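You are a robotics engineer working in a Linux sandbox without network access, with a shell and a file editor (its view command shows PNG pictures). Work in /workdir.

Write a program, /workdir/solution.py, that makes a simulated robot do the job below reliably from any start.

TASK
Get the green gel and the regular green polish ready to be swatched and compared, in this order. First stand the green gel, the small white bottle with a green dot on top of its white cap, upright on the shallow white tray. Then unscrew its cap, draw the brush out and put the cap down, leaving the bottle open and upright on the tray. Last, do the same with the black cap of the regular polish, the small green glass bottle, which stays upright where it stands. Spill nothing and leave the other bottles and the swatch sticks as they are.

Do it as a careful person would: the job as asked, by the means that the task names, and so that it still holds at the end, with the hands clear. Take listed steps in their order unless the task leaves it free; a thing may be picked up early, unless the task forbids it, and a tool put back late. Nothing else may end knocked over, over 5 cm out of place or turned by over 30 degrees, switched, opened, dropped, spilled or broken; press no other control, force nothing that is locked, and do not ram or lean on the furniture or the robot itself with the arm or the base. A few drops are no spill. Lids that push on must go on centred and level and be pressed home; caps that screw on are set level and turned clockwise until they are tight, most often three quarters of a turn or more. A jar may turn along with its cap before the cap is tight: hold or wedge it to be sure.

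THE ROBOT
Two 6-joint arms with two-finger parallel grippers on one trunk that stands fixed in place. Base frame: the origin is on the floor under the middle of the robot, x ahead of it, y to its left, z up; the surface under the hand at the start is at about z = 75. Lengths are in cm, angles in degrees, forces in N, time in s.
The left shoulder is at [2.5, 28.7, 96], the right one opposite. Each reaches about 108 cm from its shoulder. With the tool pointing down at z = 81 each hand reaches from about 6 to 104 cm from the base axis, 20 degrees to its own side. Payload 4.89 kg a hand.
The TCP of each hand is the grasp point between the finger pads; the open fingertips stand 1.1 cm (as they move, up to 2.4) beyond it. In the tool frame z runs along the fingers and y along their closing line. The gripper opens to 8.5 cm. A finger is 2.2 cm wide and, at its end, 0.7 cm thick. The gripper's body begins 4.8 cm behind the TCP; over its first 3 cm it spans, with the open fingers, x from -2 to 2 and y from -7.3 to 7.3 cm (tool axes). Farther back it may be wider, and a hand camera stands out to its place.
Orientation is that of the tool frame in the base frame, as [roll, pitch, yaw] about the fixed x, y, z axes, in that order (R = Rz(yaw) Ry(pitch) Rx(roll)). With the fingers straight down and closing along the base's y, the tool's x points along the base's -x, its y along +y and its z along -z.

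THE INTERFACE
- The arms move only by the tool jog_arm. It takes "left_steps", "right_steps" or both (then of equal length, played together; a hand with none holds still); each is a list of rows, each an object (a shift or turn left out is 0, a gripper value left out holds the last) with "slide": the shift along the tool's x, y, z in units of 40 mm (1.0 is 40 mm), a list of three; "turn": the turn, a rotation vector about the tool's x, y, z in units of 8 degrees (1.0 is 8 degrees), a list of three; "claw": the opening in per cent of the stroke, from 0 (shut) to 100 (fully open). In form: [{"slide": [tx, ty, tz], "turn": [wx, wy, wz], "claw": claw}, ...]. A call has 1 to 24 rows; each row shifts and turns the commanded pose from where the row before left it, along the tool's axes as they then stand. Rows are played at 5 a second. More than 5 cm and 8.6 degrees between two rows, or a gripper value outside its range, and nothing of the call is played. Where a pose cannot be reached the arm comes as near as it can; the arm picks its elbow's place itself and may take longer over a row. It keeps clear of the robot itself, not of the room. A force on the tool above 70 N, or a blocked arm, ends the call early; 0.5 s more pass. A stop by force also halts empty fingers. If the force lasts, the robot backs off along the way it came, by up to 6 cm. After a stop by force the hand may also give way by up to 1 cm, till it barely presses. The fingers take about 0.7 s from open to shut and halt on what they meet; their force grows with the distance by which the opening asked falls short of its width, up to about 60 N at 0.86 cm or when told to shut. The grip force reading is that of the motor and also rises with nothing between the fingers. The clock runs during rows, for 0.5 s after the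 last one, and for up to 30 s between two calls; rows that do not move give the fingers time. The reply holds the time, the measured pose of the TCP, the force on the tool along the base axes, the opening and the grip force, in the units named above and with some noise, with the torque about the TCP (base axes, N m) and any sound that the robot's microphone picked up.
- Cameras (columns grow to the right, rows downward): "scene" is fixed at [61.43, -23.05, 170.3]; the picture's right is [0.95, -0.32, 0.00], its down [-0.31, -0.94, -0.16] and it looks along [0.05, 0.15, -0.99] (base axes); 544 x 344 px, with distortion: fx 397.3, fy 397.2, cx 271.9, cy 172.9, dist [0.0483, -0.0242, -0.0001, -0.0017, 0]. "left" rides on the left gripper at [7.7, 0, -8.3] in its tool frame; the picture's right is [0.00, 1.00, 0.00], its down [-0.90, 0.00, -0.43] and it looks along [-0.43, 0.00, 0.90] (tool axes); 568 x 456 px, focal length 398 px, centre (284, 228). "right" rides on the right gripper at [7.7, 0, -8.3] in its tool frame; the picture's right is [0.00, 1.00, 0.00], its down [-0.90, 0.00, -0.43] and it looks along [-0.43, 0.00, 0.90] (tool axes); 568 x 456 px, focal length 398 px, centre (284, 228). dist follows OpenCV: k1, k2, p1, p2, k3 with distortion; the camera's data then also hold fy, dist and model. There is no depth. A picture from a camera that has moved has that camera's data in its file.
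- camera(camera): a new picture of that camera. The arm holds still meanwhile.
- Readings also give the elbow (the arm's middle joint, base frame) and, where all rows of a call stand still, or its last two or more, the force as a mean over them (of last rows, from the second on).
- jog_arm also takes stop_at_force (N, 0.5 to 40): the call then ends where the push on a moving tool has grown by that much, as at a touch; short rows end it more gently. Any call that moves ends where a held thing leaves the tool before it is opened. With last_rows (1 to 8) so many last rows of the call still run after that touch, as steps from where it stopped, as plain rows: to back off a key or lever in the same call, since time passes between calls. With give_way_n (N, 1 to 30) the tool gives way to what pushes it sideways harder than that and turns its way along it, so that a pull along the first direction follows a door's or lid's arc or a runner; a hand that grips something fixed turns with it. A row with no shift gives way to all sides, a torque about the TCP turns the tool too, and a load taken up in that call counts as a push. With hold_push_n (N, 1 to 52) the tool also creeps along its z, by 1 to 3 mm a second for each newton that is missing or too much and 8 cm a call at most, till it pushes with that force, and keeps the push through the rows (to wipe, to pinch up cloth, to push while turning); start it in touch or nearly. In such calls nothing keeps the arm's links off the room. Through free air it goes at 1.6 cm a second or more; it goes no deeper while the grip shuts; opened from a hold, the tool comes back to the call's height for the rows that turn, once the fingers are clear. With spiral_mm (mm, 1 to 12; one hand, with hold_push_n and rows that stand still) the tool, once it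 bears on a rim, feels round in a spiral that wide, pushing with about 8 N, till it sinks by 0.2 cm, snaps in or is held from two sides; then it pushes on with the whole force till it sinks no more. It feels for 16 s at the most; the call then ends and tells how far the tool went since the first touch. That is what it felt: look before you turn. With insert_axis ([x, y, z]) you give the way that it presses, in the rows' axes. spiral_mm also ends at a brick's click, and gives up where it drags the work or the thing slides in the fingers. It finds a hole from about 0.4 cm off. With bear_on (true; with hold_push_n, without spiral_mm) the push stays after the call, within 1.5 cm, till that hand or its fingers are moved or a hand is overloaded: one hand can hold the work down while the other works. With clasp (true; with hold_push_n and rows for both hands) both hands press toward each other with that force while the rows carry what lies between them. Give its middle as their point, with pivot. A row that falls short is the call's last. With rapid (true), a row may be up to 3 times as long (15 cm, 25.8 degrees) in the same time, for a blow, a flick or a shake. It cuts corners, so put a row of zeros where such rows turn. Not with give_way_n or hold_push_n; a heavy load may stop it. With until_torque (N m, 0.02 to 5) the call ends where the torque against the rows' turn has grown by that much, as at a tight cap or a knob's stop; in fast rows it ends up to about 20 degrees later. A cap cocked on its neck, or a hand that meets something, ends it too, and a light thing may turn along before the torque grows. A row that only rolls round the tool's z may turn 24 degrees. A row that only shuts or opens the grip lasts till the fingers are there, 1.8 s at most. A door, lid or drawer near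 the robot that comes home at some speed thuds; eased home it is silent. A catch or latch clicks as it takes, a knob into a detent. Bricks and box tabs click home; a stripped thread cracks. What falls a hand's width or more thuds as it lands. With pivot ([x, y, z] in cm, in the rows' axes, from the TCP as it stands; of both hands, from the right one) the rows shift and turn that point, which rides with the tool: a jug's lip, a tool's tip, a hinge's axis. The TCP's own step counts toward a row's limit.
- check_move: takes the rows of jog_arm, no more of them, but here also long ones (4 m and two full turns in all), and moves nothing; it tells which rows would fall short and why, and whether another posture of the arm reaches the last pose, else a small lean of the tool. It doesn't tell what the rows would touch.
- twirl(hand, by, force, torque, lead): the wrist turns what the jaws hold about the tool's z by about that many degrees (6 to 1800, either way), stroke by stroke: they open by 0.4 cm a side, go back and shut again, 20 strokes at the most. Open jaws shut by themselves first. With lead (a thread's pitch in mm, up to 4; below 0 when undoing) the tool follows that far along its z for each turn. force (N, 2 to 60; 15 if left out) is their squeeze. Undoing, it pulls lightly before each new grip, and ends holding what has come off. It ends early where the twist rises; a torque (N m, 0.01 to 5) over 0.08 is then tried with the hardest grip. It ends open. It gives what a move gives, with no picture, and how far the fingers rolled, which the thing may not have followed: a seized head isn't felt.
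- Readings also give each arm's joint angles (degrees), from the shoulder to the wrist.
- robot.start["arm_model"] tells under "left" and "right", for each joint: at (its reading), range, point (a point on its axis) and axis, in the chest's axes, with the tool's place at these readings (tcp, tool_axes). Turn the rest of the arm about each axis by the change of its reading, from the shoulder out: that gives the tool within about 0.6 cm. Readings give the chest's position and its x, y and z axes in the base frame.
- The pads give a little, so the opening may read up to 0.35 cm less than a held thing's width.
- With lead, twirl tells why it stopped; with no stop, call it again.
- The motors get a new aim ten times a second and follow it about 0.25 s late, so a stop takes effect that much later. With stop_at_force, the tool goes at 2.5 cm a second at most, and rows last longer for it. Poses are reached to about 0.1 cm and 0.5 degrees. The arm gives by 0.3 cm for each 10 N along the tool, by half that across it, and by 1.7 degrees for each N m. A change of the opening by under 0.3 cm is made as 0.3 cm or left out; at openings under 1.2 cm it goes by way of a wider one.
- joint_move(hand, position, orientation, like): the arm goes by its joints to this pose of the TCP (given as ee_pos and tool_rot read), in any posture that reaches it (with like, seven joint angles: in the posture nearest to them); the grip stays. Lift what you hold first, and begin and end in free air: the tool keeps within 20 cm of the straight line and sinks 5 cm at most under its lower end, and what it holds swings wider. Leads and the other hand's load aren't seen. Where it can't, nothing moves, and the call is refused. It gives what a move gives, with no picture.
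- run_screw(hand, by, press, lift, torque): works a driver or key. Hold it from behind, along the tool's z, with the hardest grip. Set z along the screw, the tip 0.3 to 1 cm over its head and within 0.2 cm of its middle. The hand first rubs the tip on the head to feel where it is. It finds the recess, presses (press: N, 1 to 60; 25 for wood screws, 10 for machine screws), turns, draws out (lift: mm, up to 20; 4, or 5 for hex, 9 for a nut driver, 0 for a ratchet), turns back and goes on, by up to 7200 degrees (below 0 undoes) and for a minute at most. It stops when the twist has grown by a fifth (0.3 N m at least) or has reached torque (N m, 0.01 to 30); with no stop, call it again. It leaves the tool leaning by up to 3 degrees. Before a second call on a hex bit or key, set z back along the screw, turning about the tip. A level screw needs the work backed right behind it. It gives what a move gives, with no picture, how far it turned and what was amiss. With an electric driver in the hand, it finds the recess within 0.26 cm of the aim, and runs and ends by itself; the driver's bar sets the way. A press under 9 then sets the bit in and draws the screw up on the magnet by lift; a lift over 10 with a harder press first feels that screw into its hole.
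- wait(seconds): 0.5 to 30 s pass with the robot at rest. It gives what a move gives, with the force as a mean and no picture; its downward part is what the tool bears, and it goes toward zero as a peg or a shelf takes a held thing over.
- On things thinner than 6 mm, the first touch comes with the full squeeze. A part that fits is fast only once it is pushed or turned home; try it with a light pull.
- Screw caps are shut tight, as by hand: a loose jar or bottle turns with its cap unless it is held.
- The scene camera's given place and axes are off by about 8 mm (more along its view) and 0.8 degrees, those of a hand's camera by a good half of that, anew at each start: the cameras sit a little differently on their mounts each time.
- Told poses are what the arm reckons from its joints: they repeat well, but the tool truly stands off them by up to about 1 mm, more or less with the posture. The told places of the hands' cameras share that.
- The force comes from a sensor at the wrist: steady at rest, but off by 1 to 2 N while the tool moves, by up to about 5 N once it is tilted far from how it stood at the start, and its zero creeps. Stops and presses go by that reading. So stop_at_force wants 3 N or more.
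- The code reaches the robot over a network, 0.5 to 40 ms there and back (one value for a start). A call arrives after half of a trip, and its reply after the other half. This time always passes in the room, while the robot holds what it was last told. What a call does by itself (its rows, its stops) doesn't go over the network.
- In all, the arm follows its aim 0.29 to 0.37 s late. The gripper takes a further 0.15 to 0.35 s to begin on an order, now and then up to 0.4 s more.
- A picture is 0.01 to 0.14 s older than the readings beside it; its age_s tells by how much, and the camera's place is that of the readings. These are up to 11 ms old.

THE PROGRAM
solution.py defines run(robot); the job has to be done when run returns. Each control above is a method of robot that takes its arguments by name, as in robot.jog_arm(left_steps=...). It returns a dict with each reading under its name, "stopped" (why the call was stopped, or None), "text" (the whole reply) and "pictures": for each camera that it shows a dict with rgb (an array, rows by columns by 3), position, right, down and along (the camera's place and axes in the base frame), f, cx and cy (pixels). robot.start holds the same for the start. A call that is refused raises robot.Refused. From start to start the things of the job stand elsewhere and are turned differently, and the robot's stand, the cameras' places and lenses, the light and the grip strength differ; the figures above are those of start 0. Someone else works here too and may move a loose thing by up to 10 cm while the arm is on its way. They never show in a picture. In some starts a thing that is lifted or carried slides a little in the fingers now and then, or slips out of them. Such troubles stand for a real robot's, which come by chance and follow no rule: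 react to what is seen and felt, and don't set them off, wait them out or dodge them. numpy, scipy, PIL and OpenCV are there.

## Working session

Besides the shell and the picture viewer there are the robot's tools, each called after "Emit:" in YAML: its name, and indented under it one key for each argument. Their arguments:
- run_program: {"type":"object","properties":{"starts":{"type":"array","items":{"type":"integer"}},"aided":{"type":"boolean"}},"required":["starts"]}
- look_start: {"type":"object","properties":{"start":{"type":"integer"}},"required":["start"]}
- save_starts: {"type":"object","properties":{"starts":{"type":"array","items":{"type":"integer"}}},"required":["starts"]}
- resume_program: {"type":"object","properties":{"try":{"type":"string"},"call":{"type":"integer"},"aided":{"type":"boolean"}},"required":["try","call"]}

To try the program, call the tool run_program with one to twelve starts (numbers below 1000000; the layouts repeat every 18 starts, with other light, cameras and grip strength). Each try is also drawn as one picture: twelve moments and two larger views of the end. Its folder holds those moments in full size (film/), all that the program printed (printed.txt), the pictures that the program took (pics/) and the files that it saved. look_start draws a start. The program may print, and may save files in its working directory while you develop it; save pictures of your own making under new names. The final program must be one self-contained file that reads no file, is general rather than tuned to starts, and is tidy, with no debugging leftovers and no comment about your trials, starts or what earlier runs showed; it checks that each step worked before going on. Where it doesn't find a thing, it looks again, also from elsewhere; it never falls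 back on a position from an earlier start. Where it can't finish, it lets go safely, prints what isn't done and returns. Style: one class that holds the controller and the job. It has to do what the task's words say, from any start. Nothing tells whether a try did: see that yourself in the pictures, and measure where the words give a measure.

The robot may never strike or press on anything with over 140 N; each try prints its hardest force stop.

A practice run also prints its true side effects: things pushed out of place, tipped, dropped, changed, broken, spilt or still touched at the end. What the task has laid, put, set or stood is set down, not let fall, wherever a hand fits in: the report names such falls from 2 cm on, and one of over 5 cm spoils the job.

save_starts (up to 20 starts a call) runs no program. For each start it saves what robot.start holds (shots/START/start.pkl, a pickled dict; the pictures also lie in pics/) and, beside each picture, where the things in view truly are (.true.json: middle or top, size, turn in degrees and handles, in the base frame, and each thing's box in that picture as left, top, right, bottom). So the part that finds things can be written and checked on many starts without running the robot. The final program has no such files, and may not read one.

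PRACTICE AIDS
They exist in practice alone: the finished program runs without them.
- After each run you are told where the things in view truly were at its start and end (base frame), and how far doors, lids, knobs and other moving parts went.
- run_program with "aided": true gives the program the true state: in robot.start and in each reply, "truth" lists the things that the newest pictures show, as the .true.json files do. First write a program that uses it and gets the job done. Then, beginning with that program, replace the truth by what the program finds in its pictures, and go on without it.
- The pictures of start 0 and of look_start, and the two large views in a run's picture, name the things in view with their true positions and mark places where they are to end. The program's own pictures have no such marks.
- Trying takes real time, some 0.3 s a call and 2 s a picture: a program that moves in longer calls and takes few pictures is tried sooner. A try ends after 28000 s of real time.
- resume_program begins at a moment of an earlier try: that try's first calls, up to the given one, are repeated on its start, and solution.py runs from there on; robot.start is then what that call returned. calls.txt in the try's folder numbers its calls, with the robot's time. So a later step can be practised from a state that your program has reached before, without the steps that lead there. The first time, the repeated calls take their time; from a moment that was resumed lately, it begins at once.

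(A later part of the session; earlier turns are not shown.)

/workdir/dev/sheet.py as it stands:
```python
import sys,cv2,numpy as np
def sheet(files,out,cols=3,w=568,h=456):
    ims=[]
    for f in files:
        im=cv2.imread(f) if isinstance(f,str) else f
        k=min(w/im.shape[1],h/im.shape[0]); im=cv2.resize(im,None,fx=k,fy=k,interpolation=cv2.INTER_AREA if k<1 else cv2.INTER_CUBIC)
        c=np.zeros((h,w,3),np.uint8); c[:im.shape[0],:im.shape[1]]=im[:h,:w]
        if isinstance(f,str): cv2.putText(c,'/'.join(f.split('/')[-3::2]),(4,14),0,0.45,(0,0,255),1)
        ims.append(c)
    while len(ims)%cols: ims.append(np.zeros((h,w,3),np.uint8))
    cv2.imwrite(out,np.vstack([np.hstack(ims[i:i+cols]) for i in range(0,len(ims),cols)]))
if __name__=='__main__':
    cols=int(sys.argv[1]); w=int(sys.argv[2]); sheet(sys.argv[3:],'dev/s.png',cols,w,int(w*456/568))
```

View /workdir/dev/e.png

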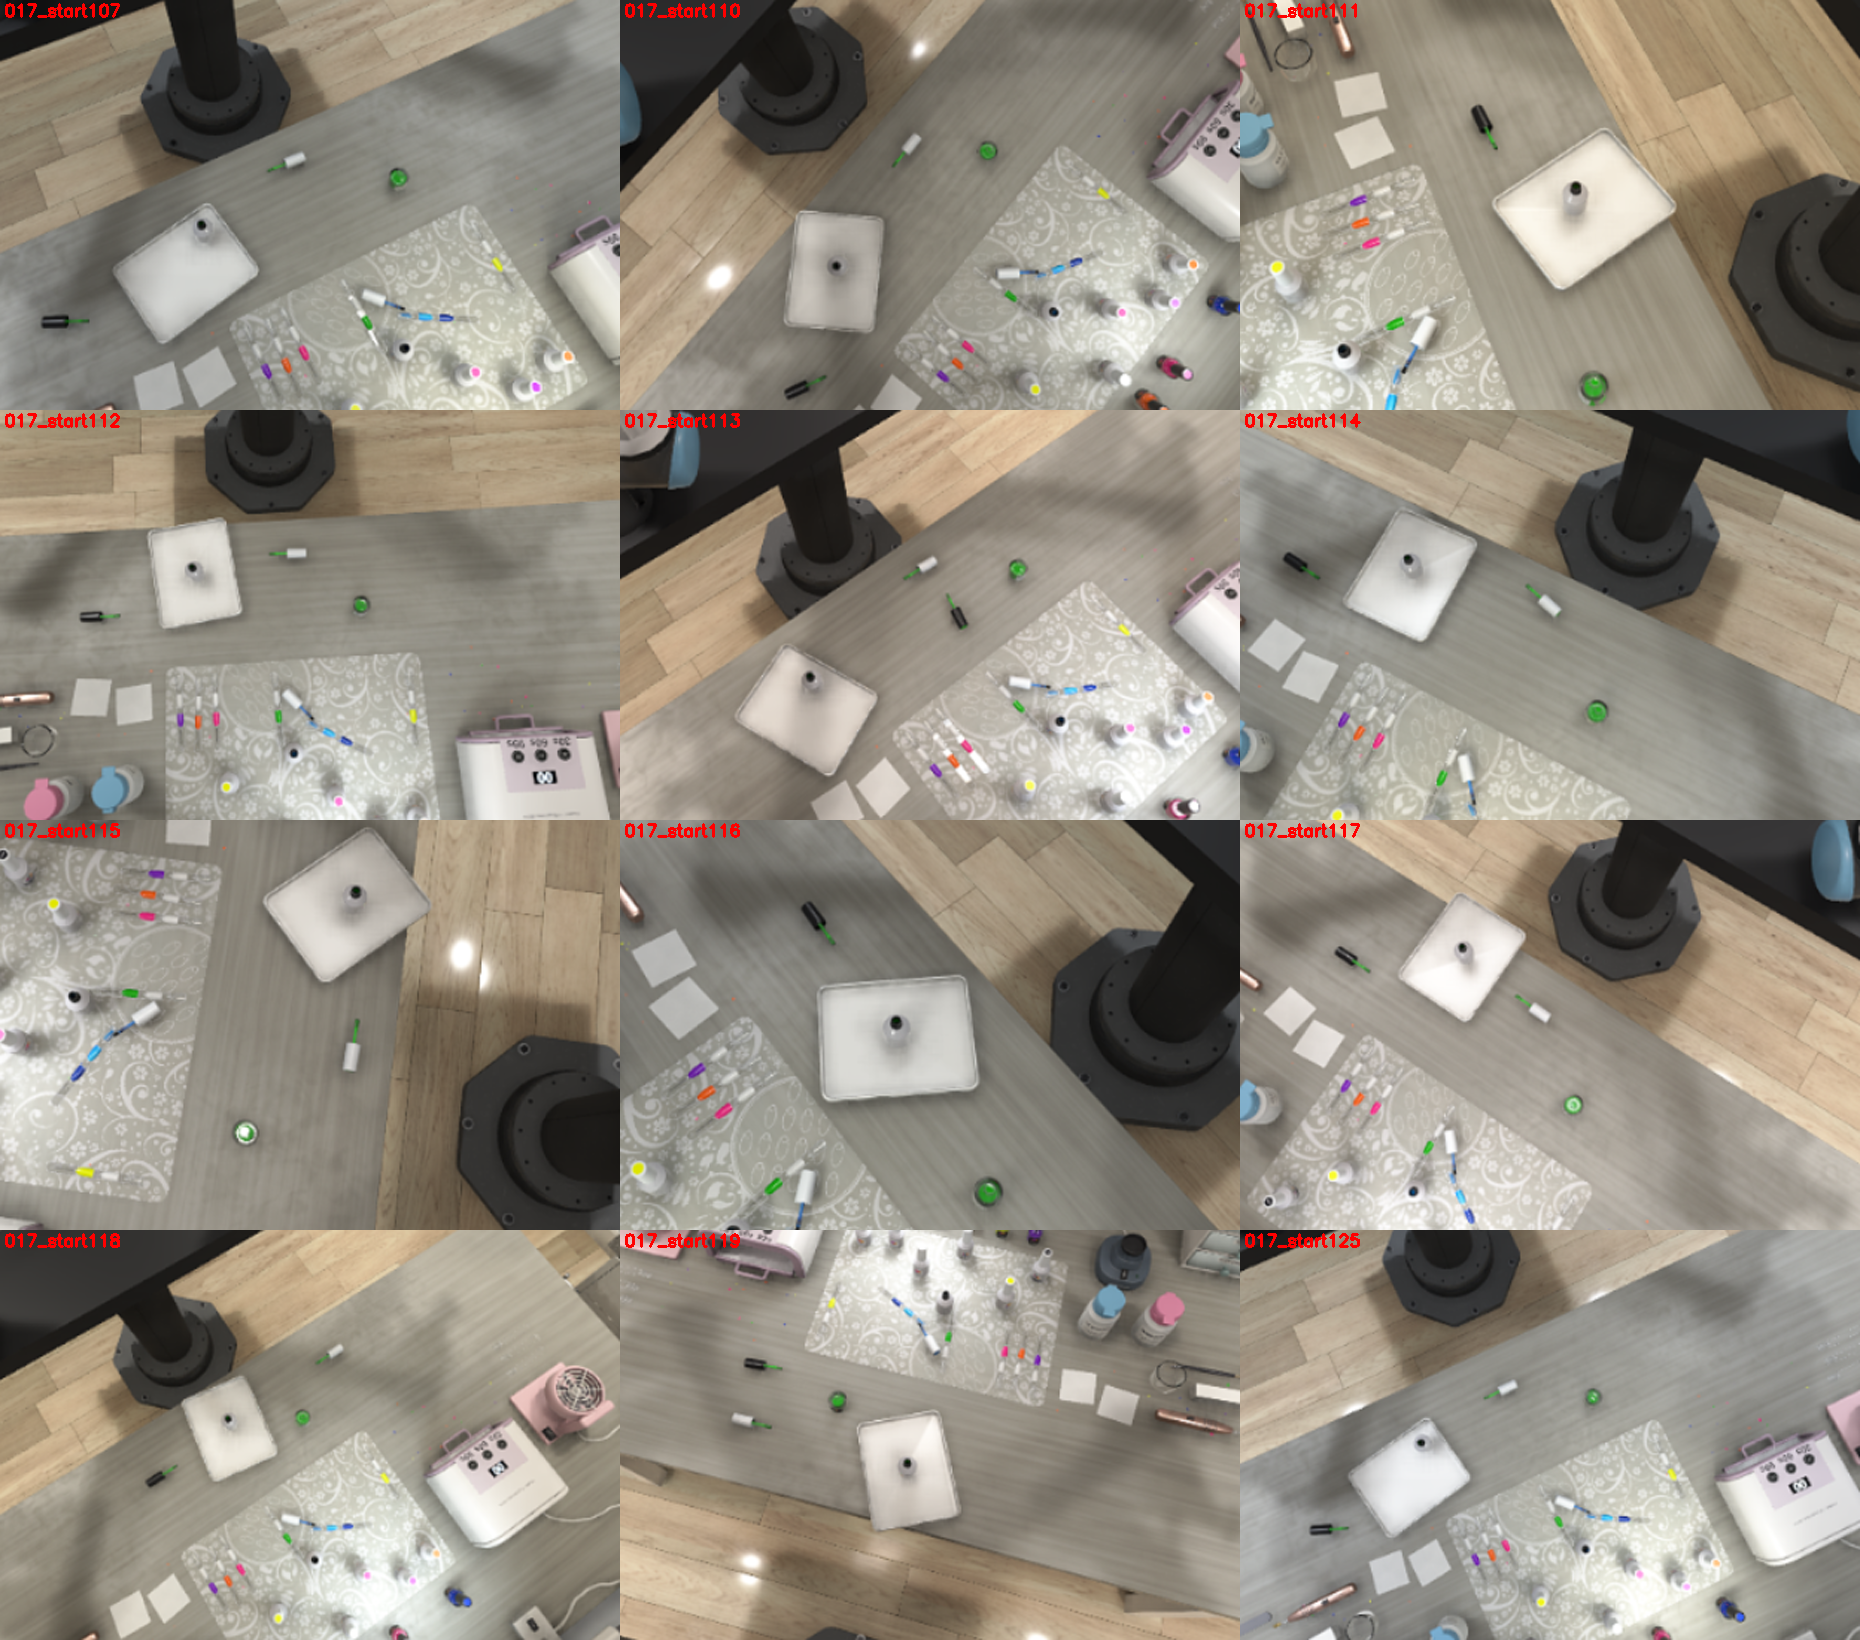

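```bash
cd /workdir; R=runs/017_start; python3 dev/sheet.py 3 600 $(ls ${R}111/film/11_*) $(ls ${R}115/film/11_*) $(ls ${R}116/film/11_*) ${R}111/pics/212_left.png ${R}111/pics/232_left.png ${R}113/pics/368_right.png ${R}113/pics/047_right.png ${R}119/pics/046_right.png ${R}119/pics/048_right.png
```

```text
(no output)
```

View /workdir/dev/s.png

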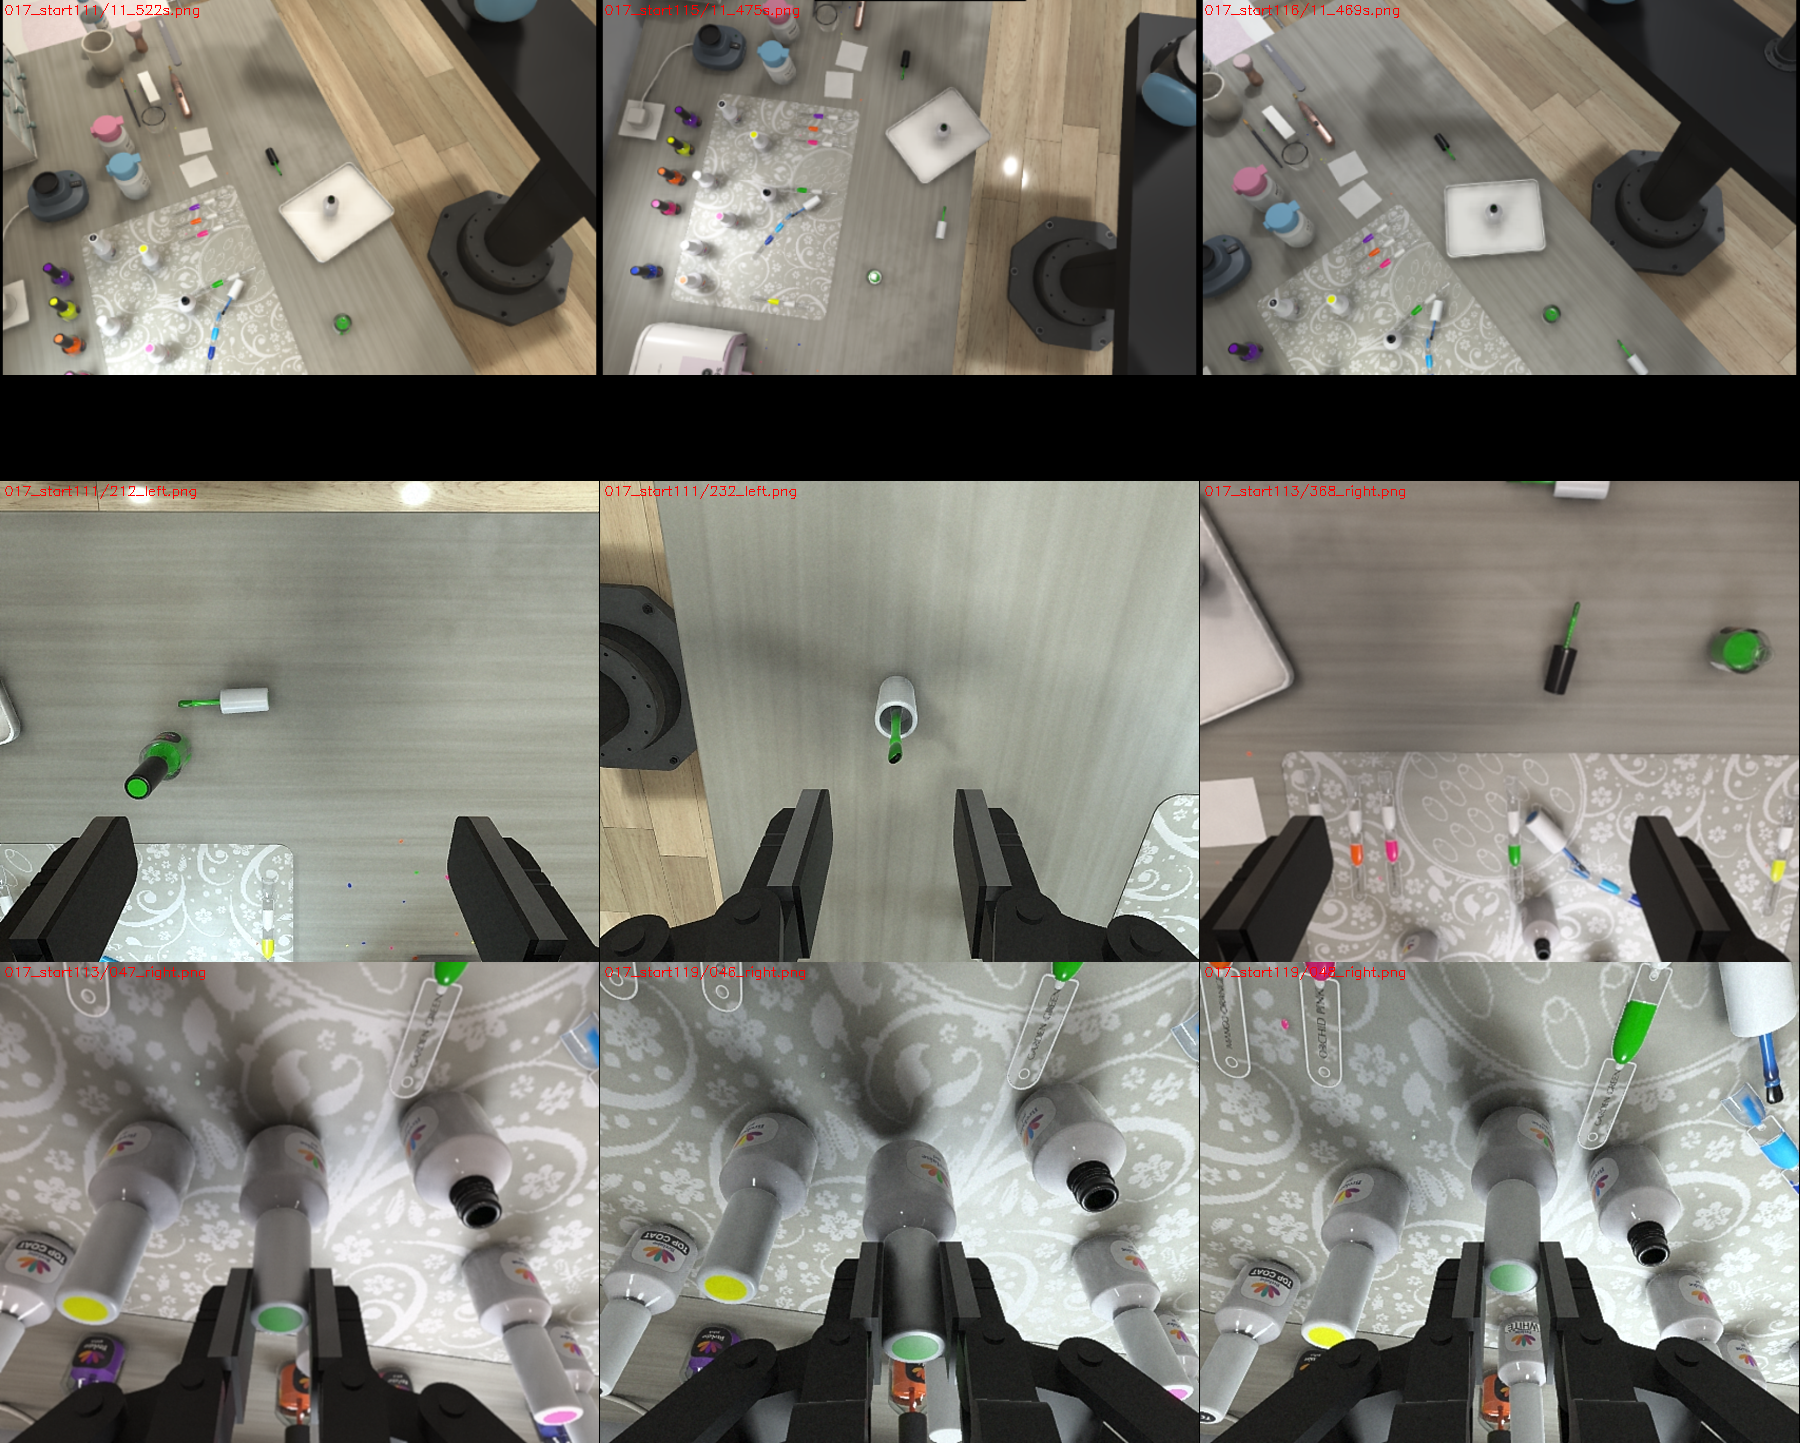

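```bash
cd /workdir; P=runs/017_start111/pics; python3 dev/sheet.py 3 600 $P/215_left.png $P/232_left.png $P/239_left.png $P/241_left.png $P/253_left.png $P/342_left.png; sed -n 176,212p runs/017_start111/calls.txt | tr '\n' ';'; for n in 212 215 232; do python3 -c "
import json;p=json.load(open('$P/${n}_left.json'));print($n,p['position'],p['along'])"; done
```

```text
176 292.5 s jog_arm;177 293.6 s jog_arm;178 297.1 s jog_arm;179 297.1 s camera;180 298.7 s jog_arm;181 302.8 s jog_arm;182 302.9 s camera;183 304.4 s jog_arm;184 305.5 s jog_arm;185 307.2 s jog_arm;186 310.3 s jog_arm;187 311.8 s jog_arm;188 312.9 s jog_arm;189 314.2 s jog_arm;190 316.2 s jog_arm;191 319.9 s jog_arm;192 321.2 s jog_arm;193 322.3 s jog_arm;194 323.8 s jog_arm;195 324.9 s jog_arm;196 327.4 s jog_arm;197 327.4 s camera;198 331.6 s jog_arm;199 333.1 s jog_arm;200 335.0 s jog_arm;201 336.1 s jog_arm;202 340.0 s jog_arm;203 340.0 s camera;204 343.1 s jog_arm;205 343.2 s camera;206 345.5 s jog_arm;207 346.8 s jog_arm;208 347.9 s jog_arm;209 351.8 s jog_arm;210 351.8 s camera;211 354.9 s jog_arm;212 355.0 s camera;212 [59.63, 25.25, 108.63] [0.2701, 0.0002, -0.9628]
215 [66.08, 28.59, 93.98] [0.0241, -0.4333, -0.9009]
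232 [63.4, 38.26, 96.17] [0.0279, -0.4331, -0.9009]
```

View /workdir/dev/s.png

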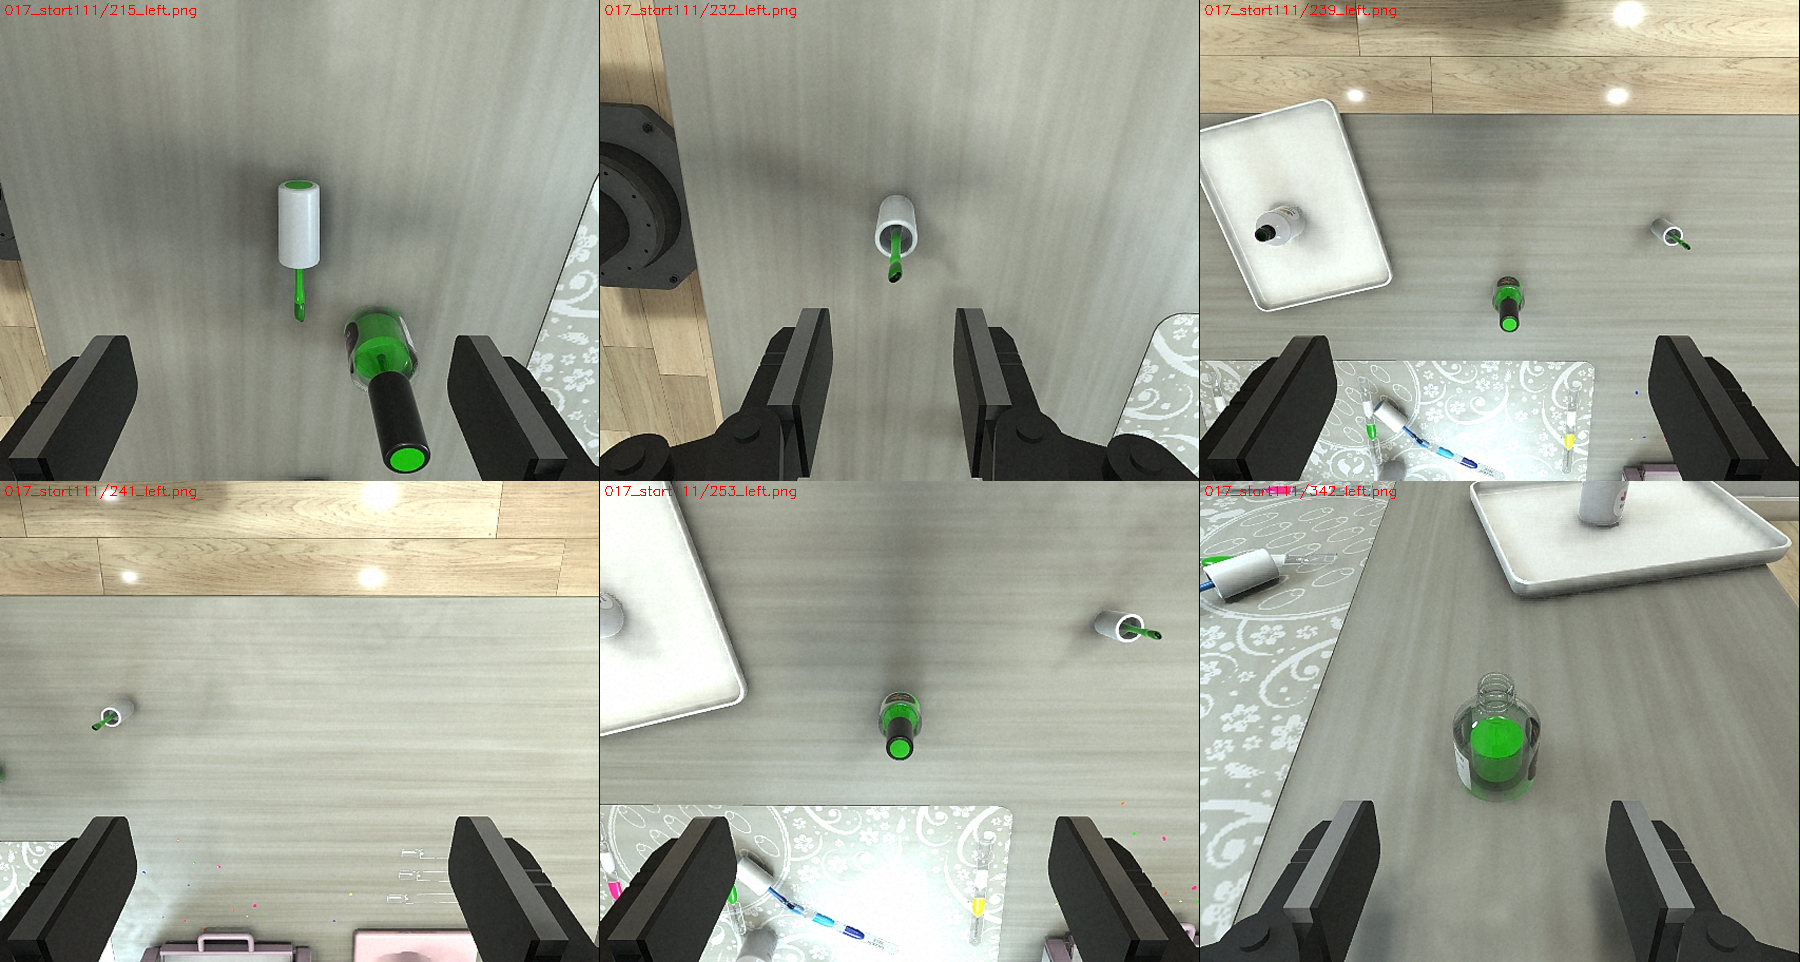

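```bash
cd /workdir && md5sum solution.py core.py dev/core_v4.py && wc -l solution.py && python3 -m py_compile solution.py && echo compiled && grep -nE "open\(|pickle|np\.load|imread|imwrite|truth|\.save\(" solution.py; grep -nE "^class |^def |^import |^from " solution.py; ls
```

```text
02ce8d56f4f5d00935dcd0d7f534d35c  solution.py
02ce8d56f4f5d00935dcd0d7f534d35c  core.py
02ce8d56f4f5d00935dcd0d7f534d35c  dev/core_v4.py
1130 solution.py
compiled
449:    def stands_open(self, view, name):
881:            stands = stands or self.stands_open(self.look(holder), name)
6:import itertools
8:import cv2
9:import numpy as np
10:from scipy import ndimage
11:from scipy.optimize import least_squares
12:from scipy.sparse import csgraph, csr_matrix
13:from scipy.spatial.transform import Rotation
52:class NailJob:
1129:def run(robot):
__pycache__
core.py
dev
pics
runs
shots
solution.py
start0
```

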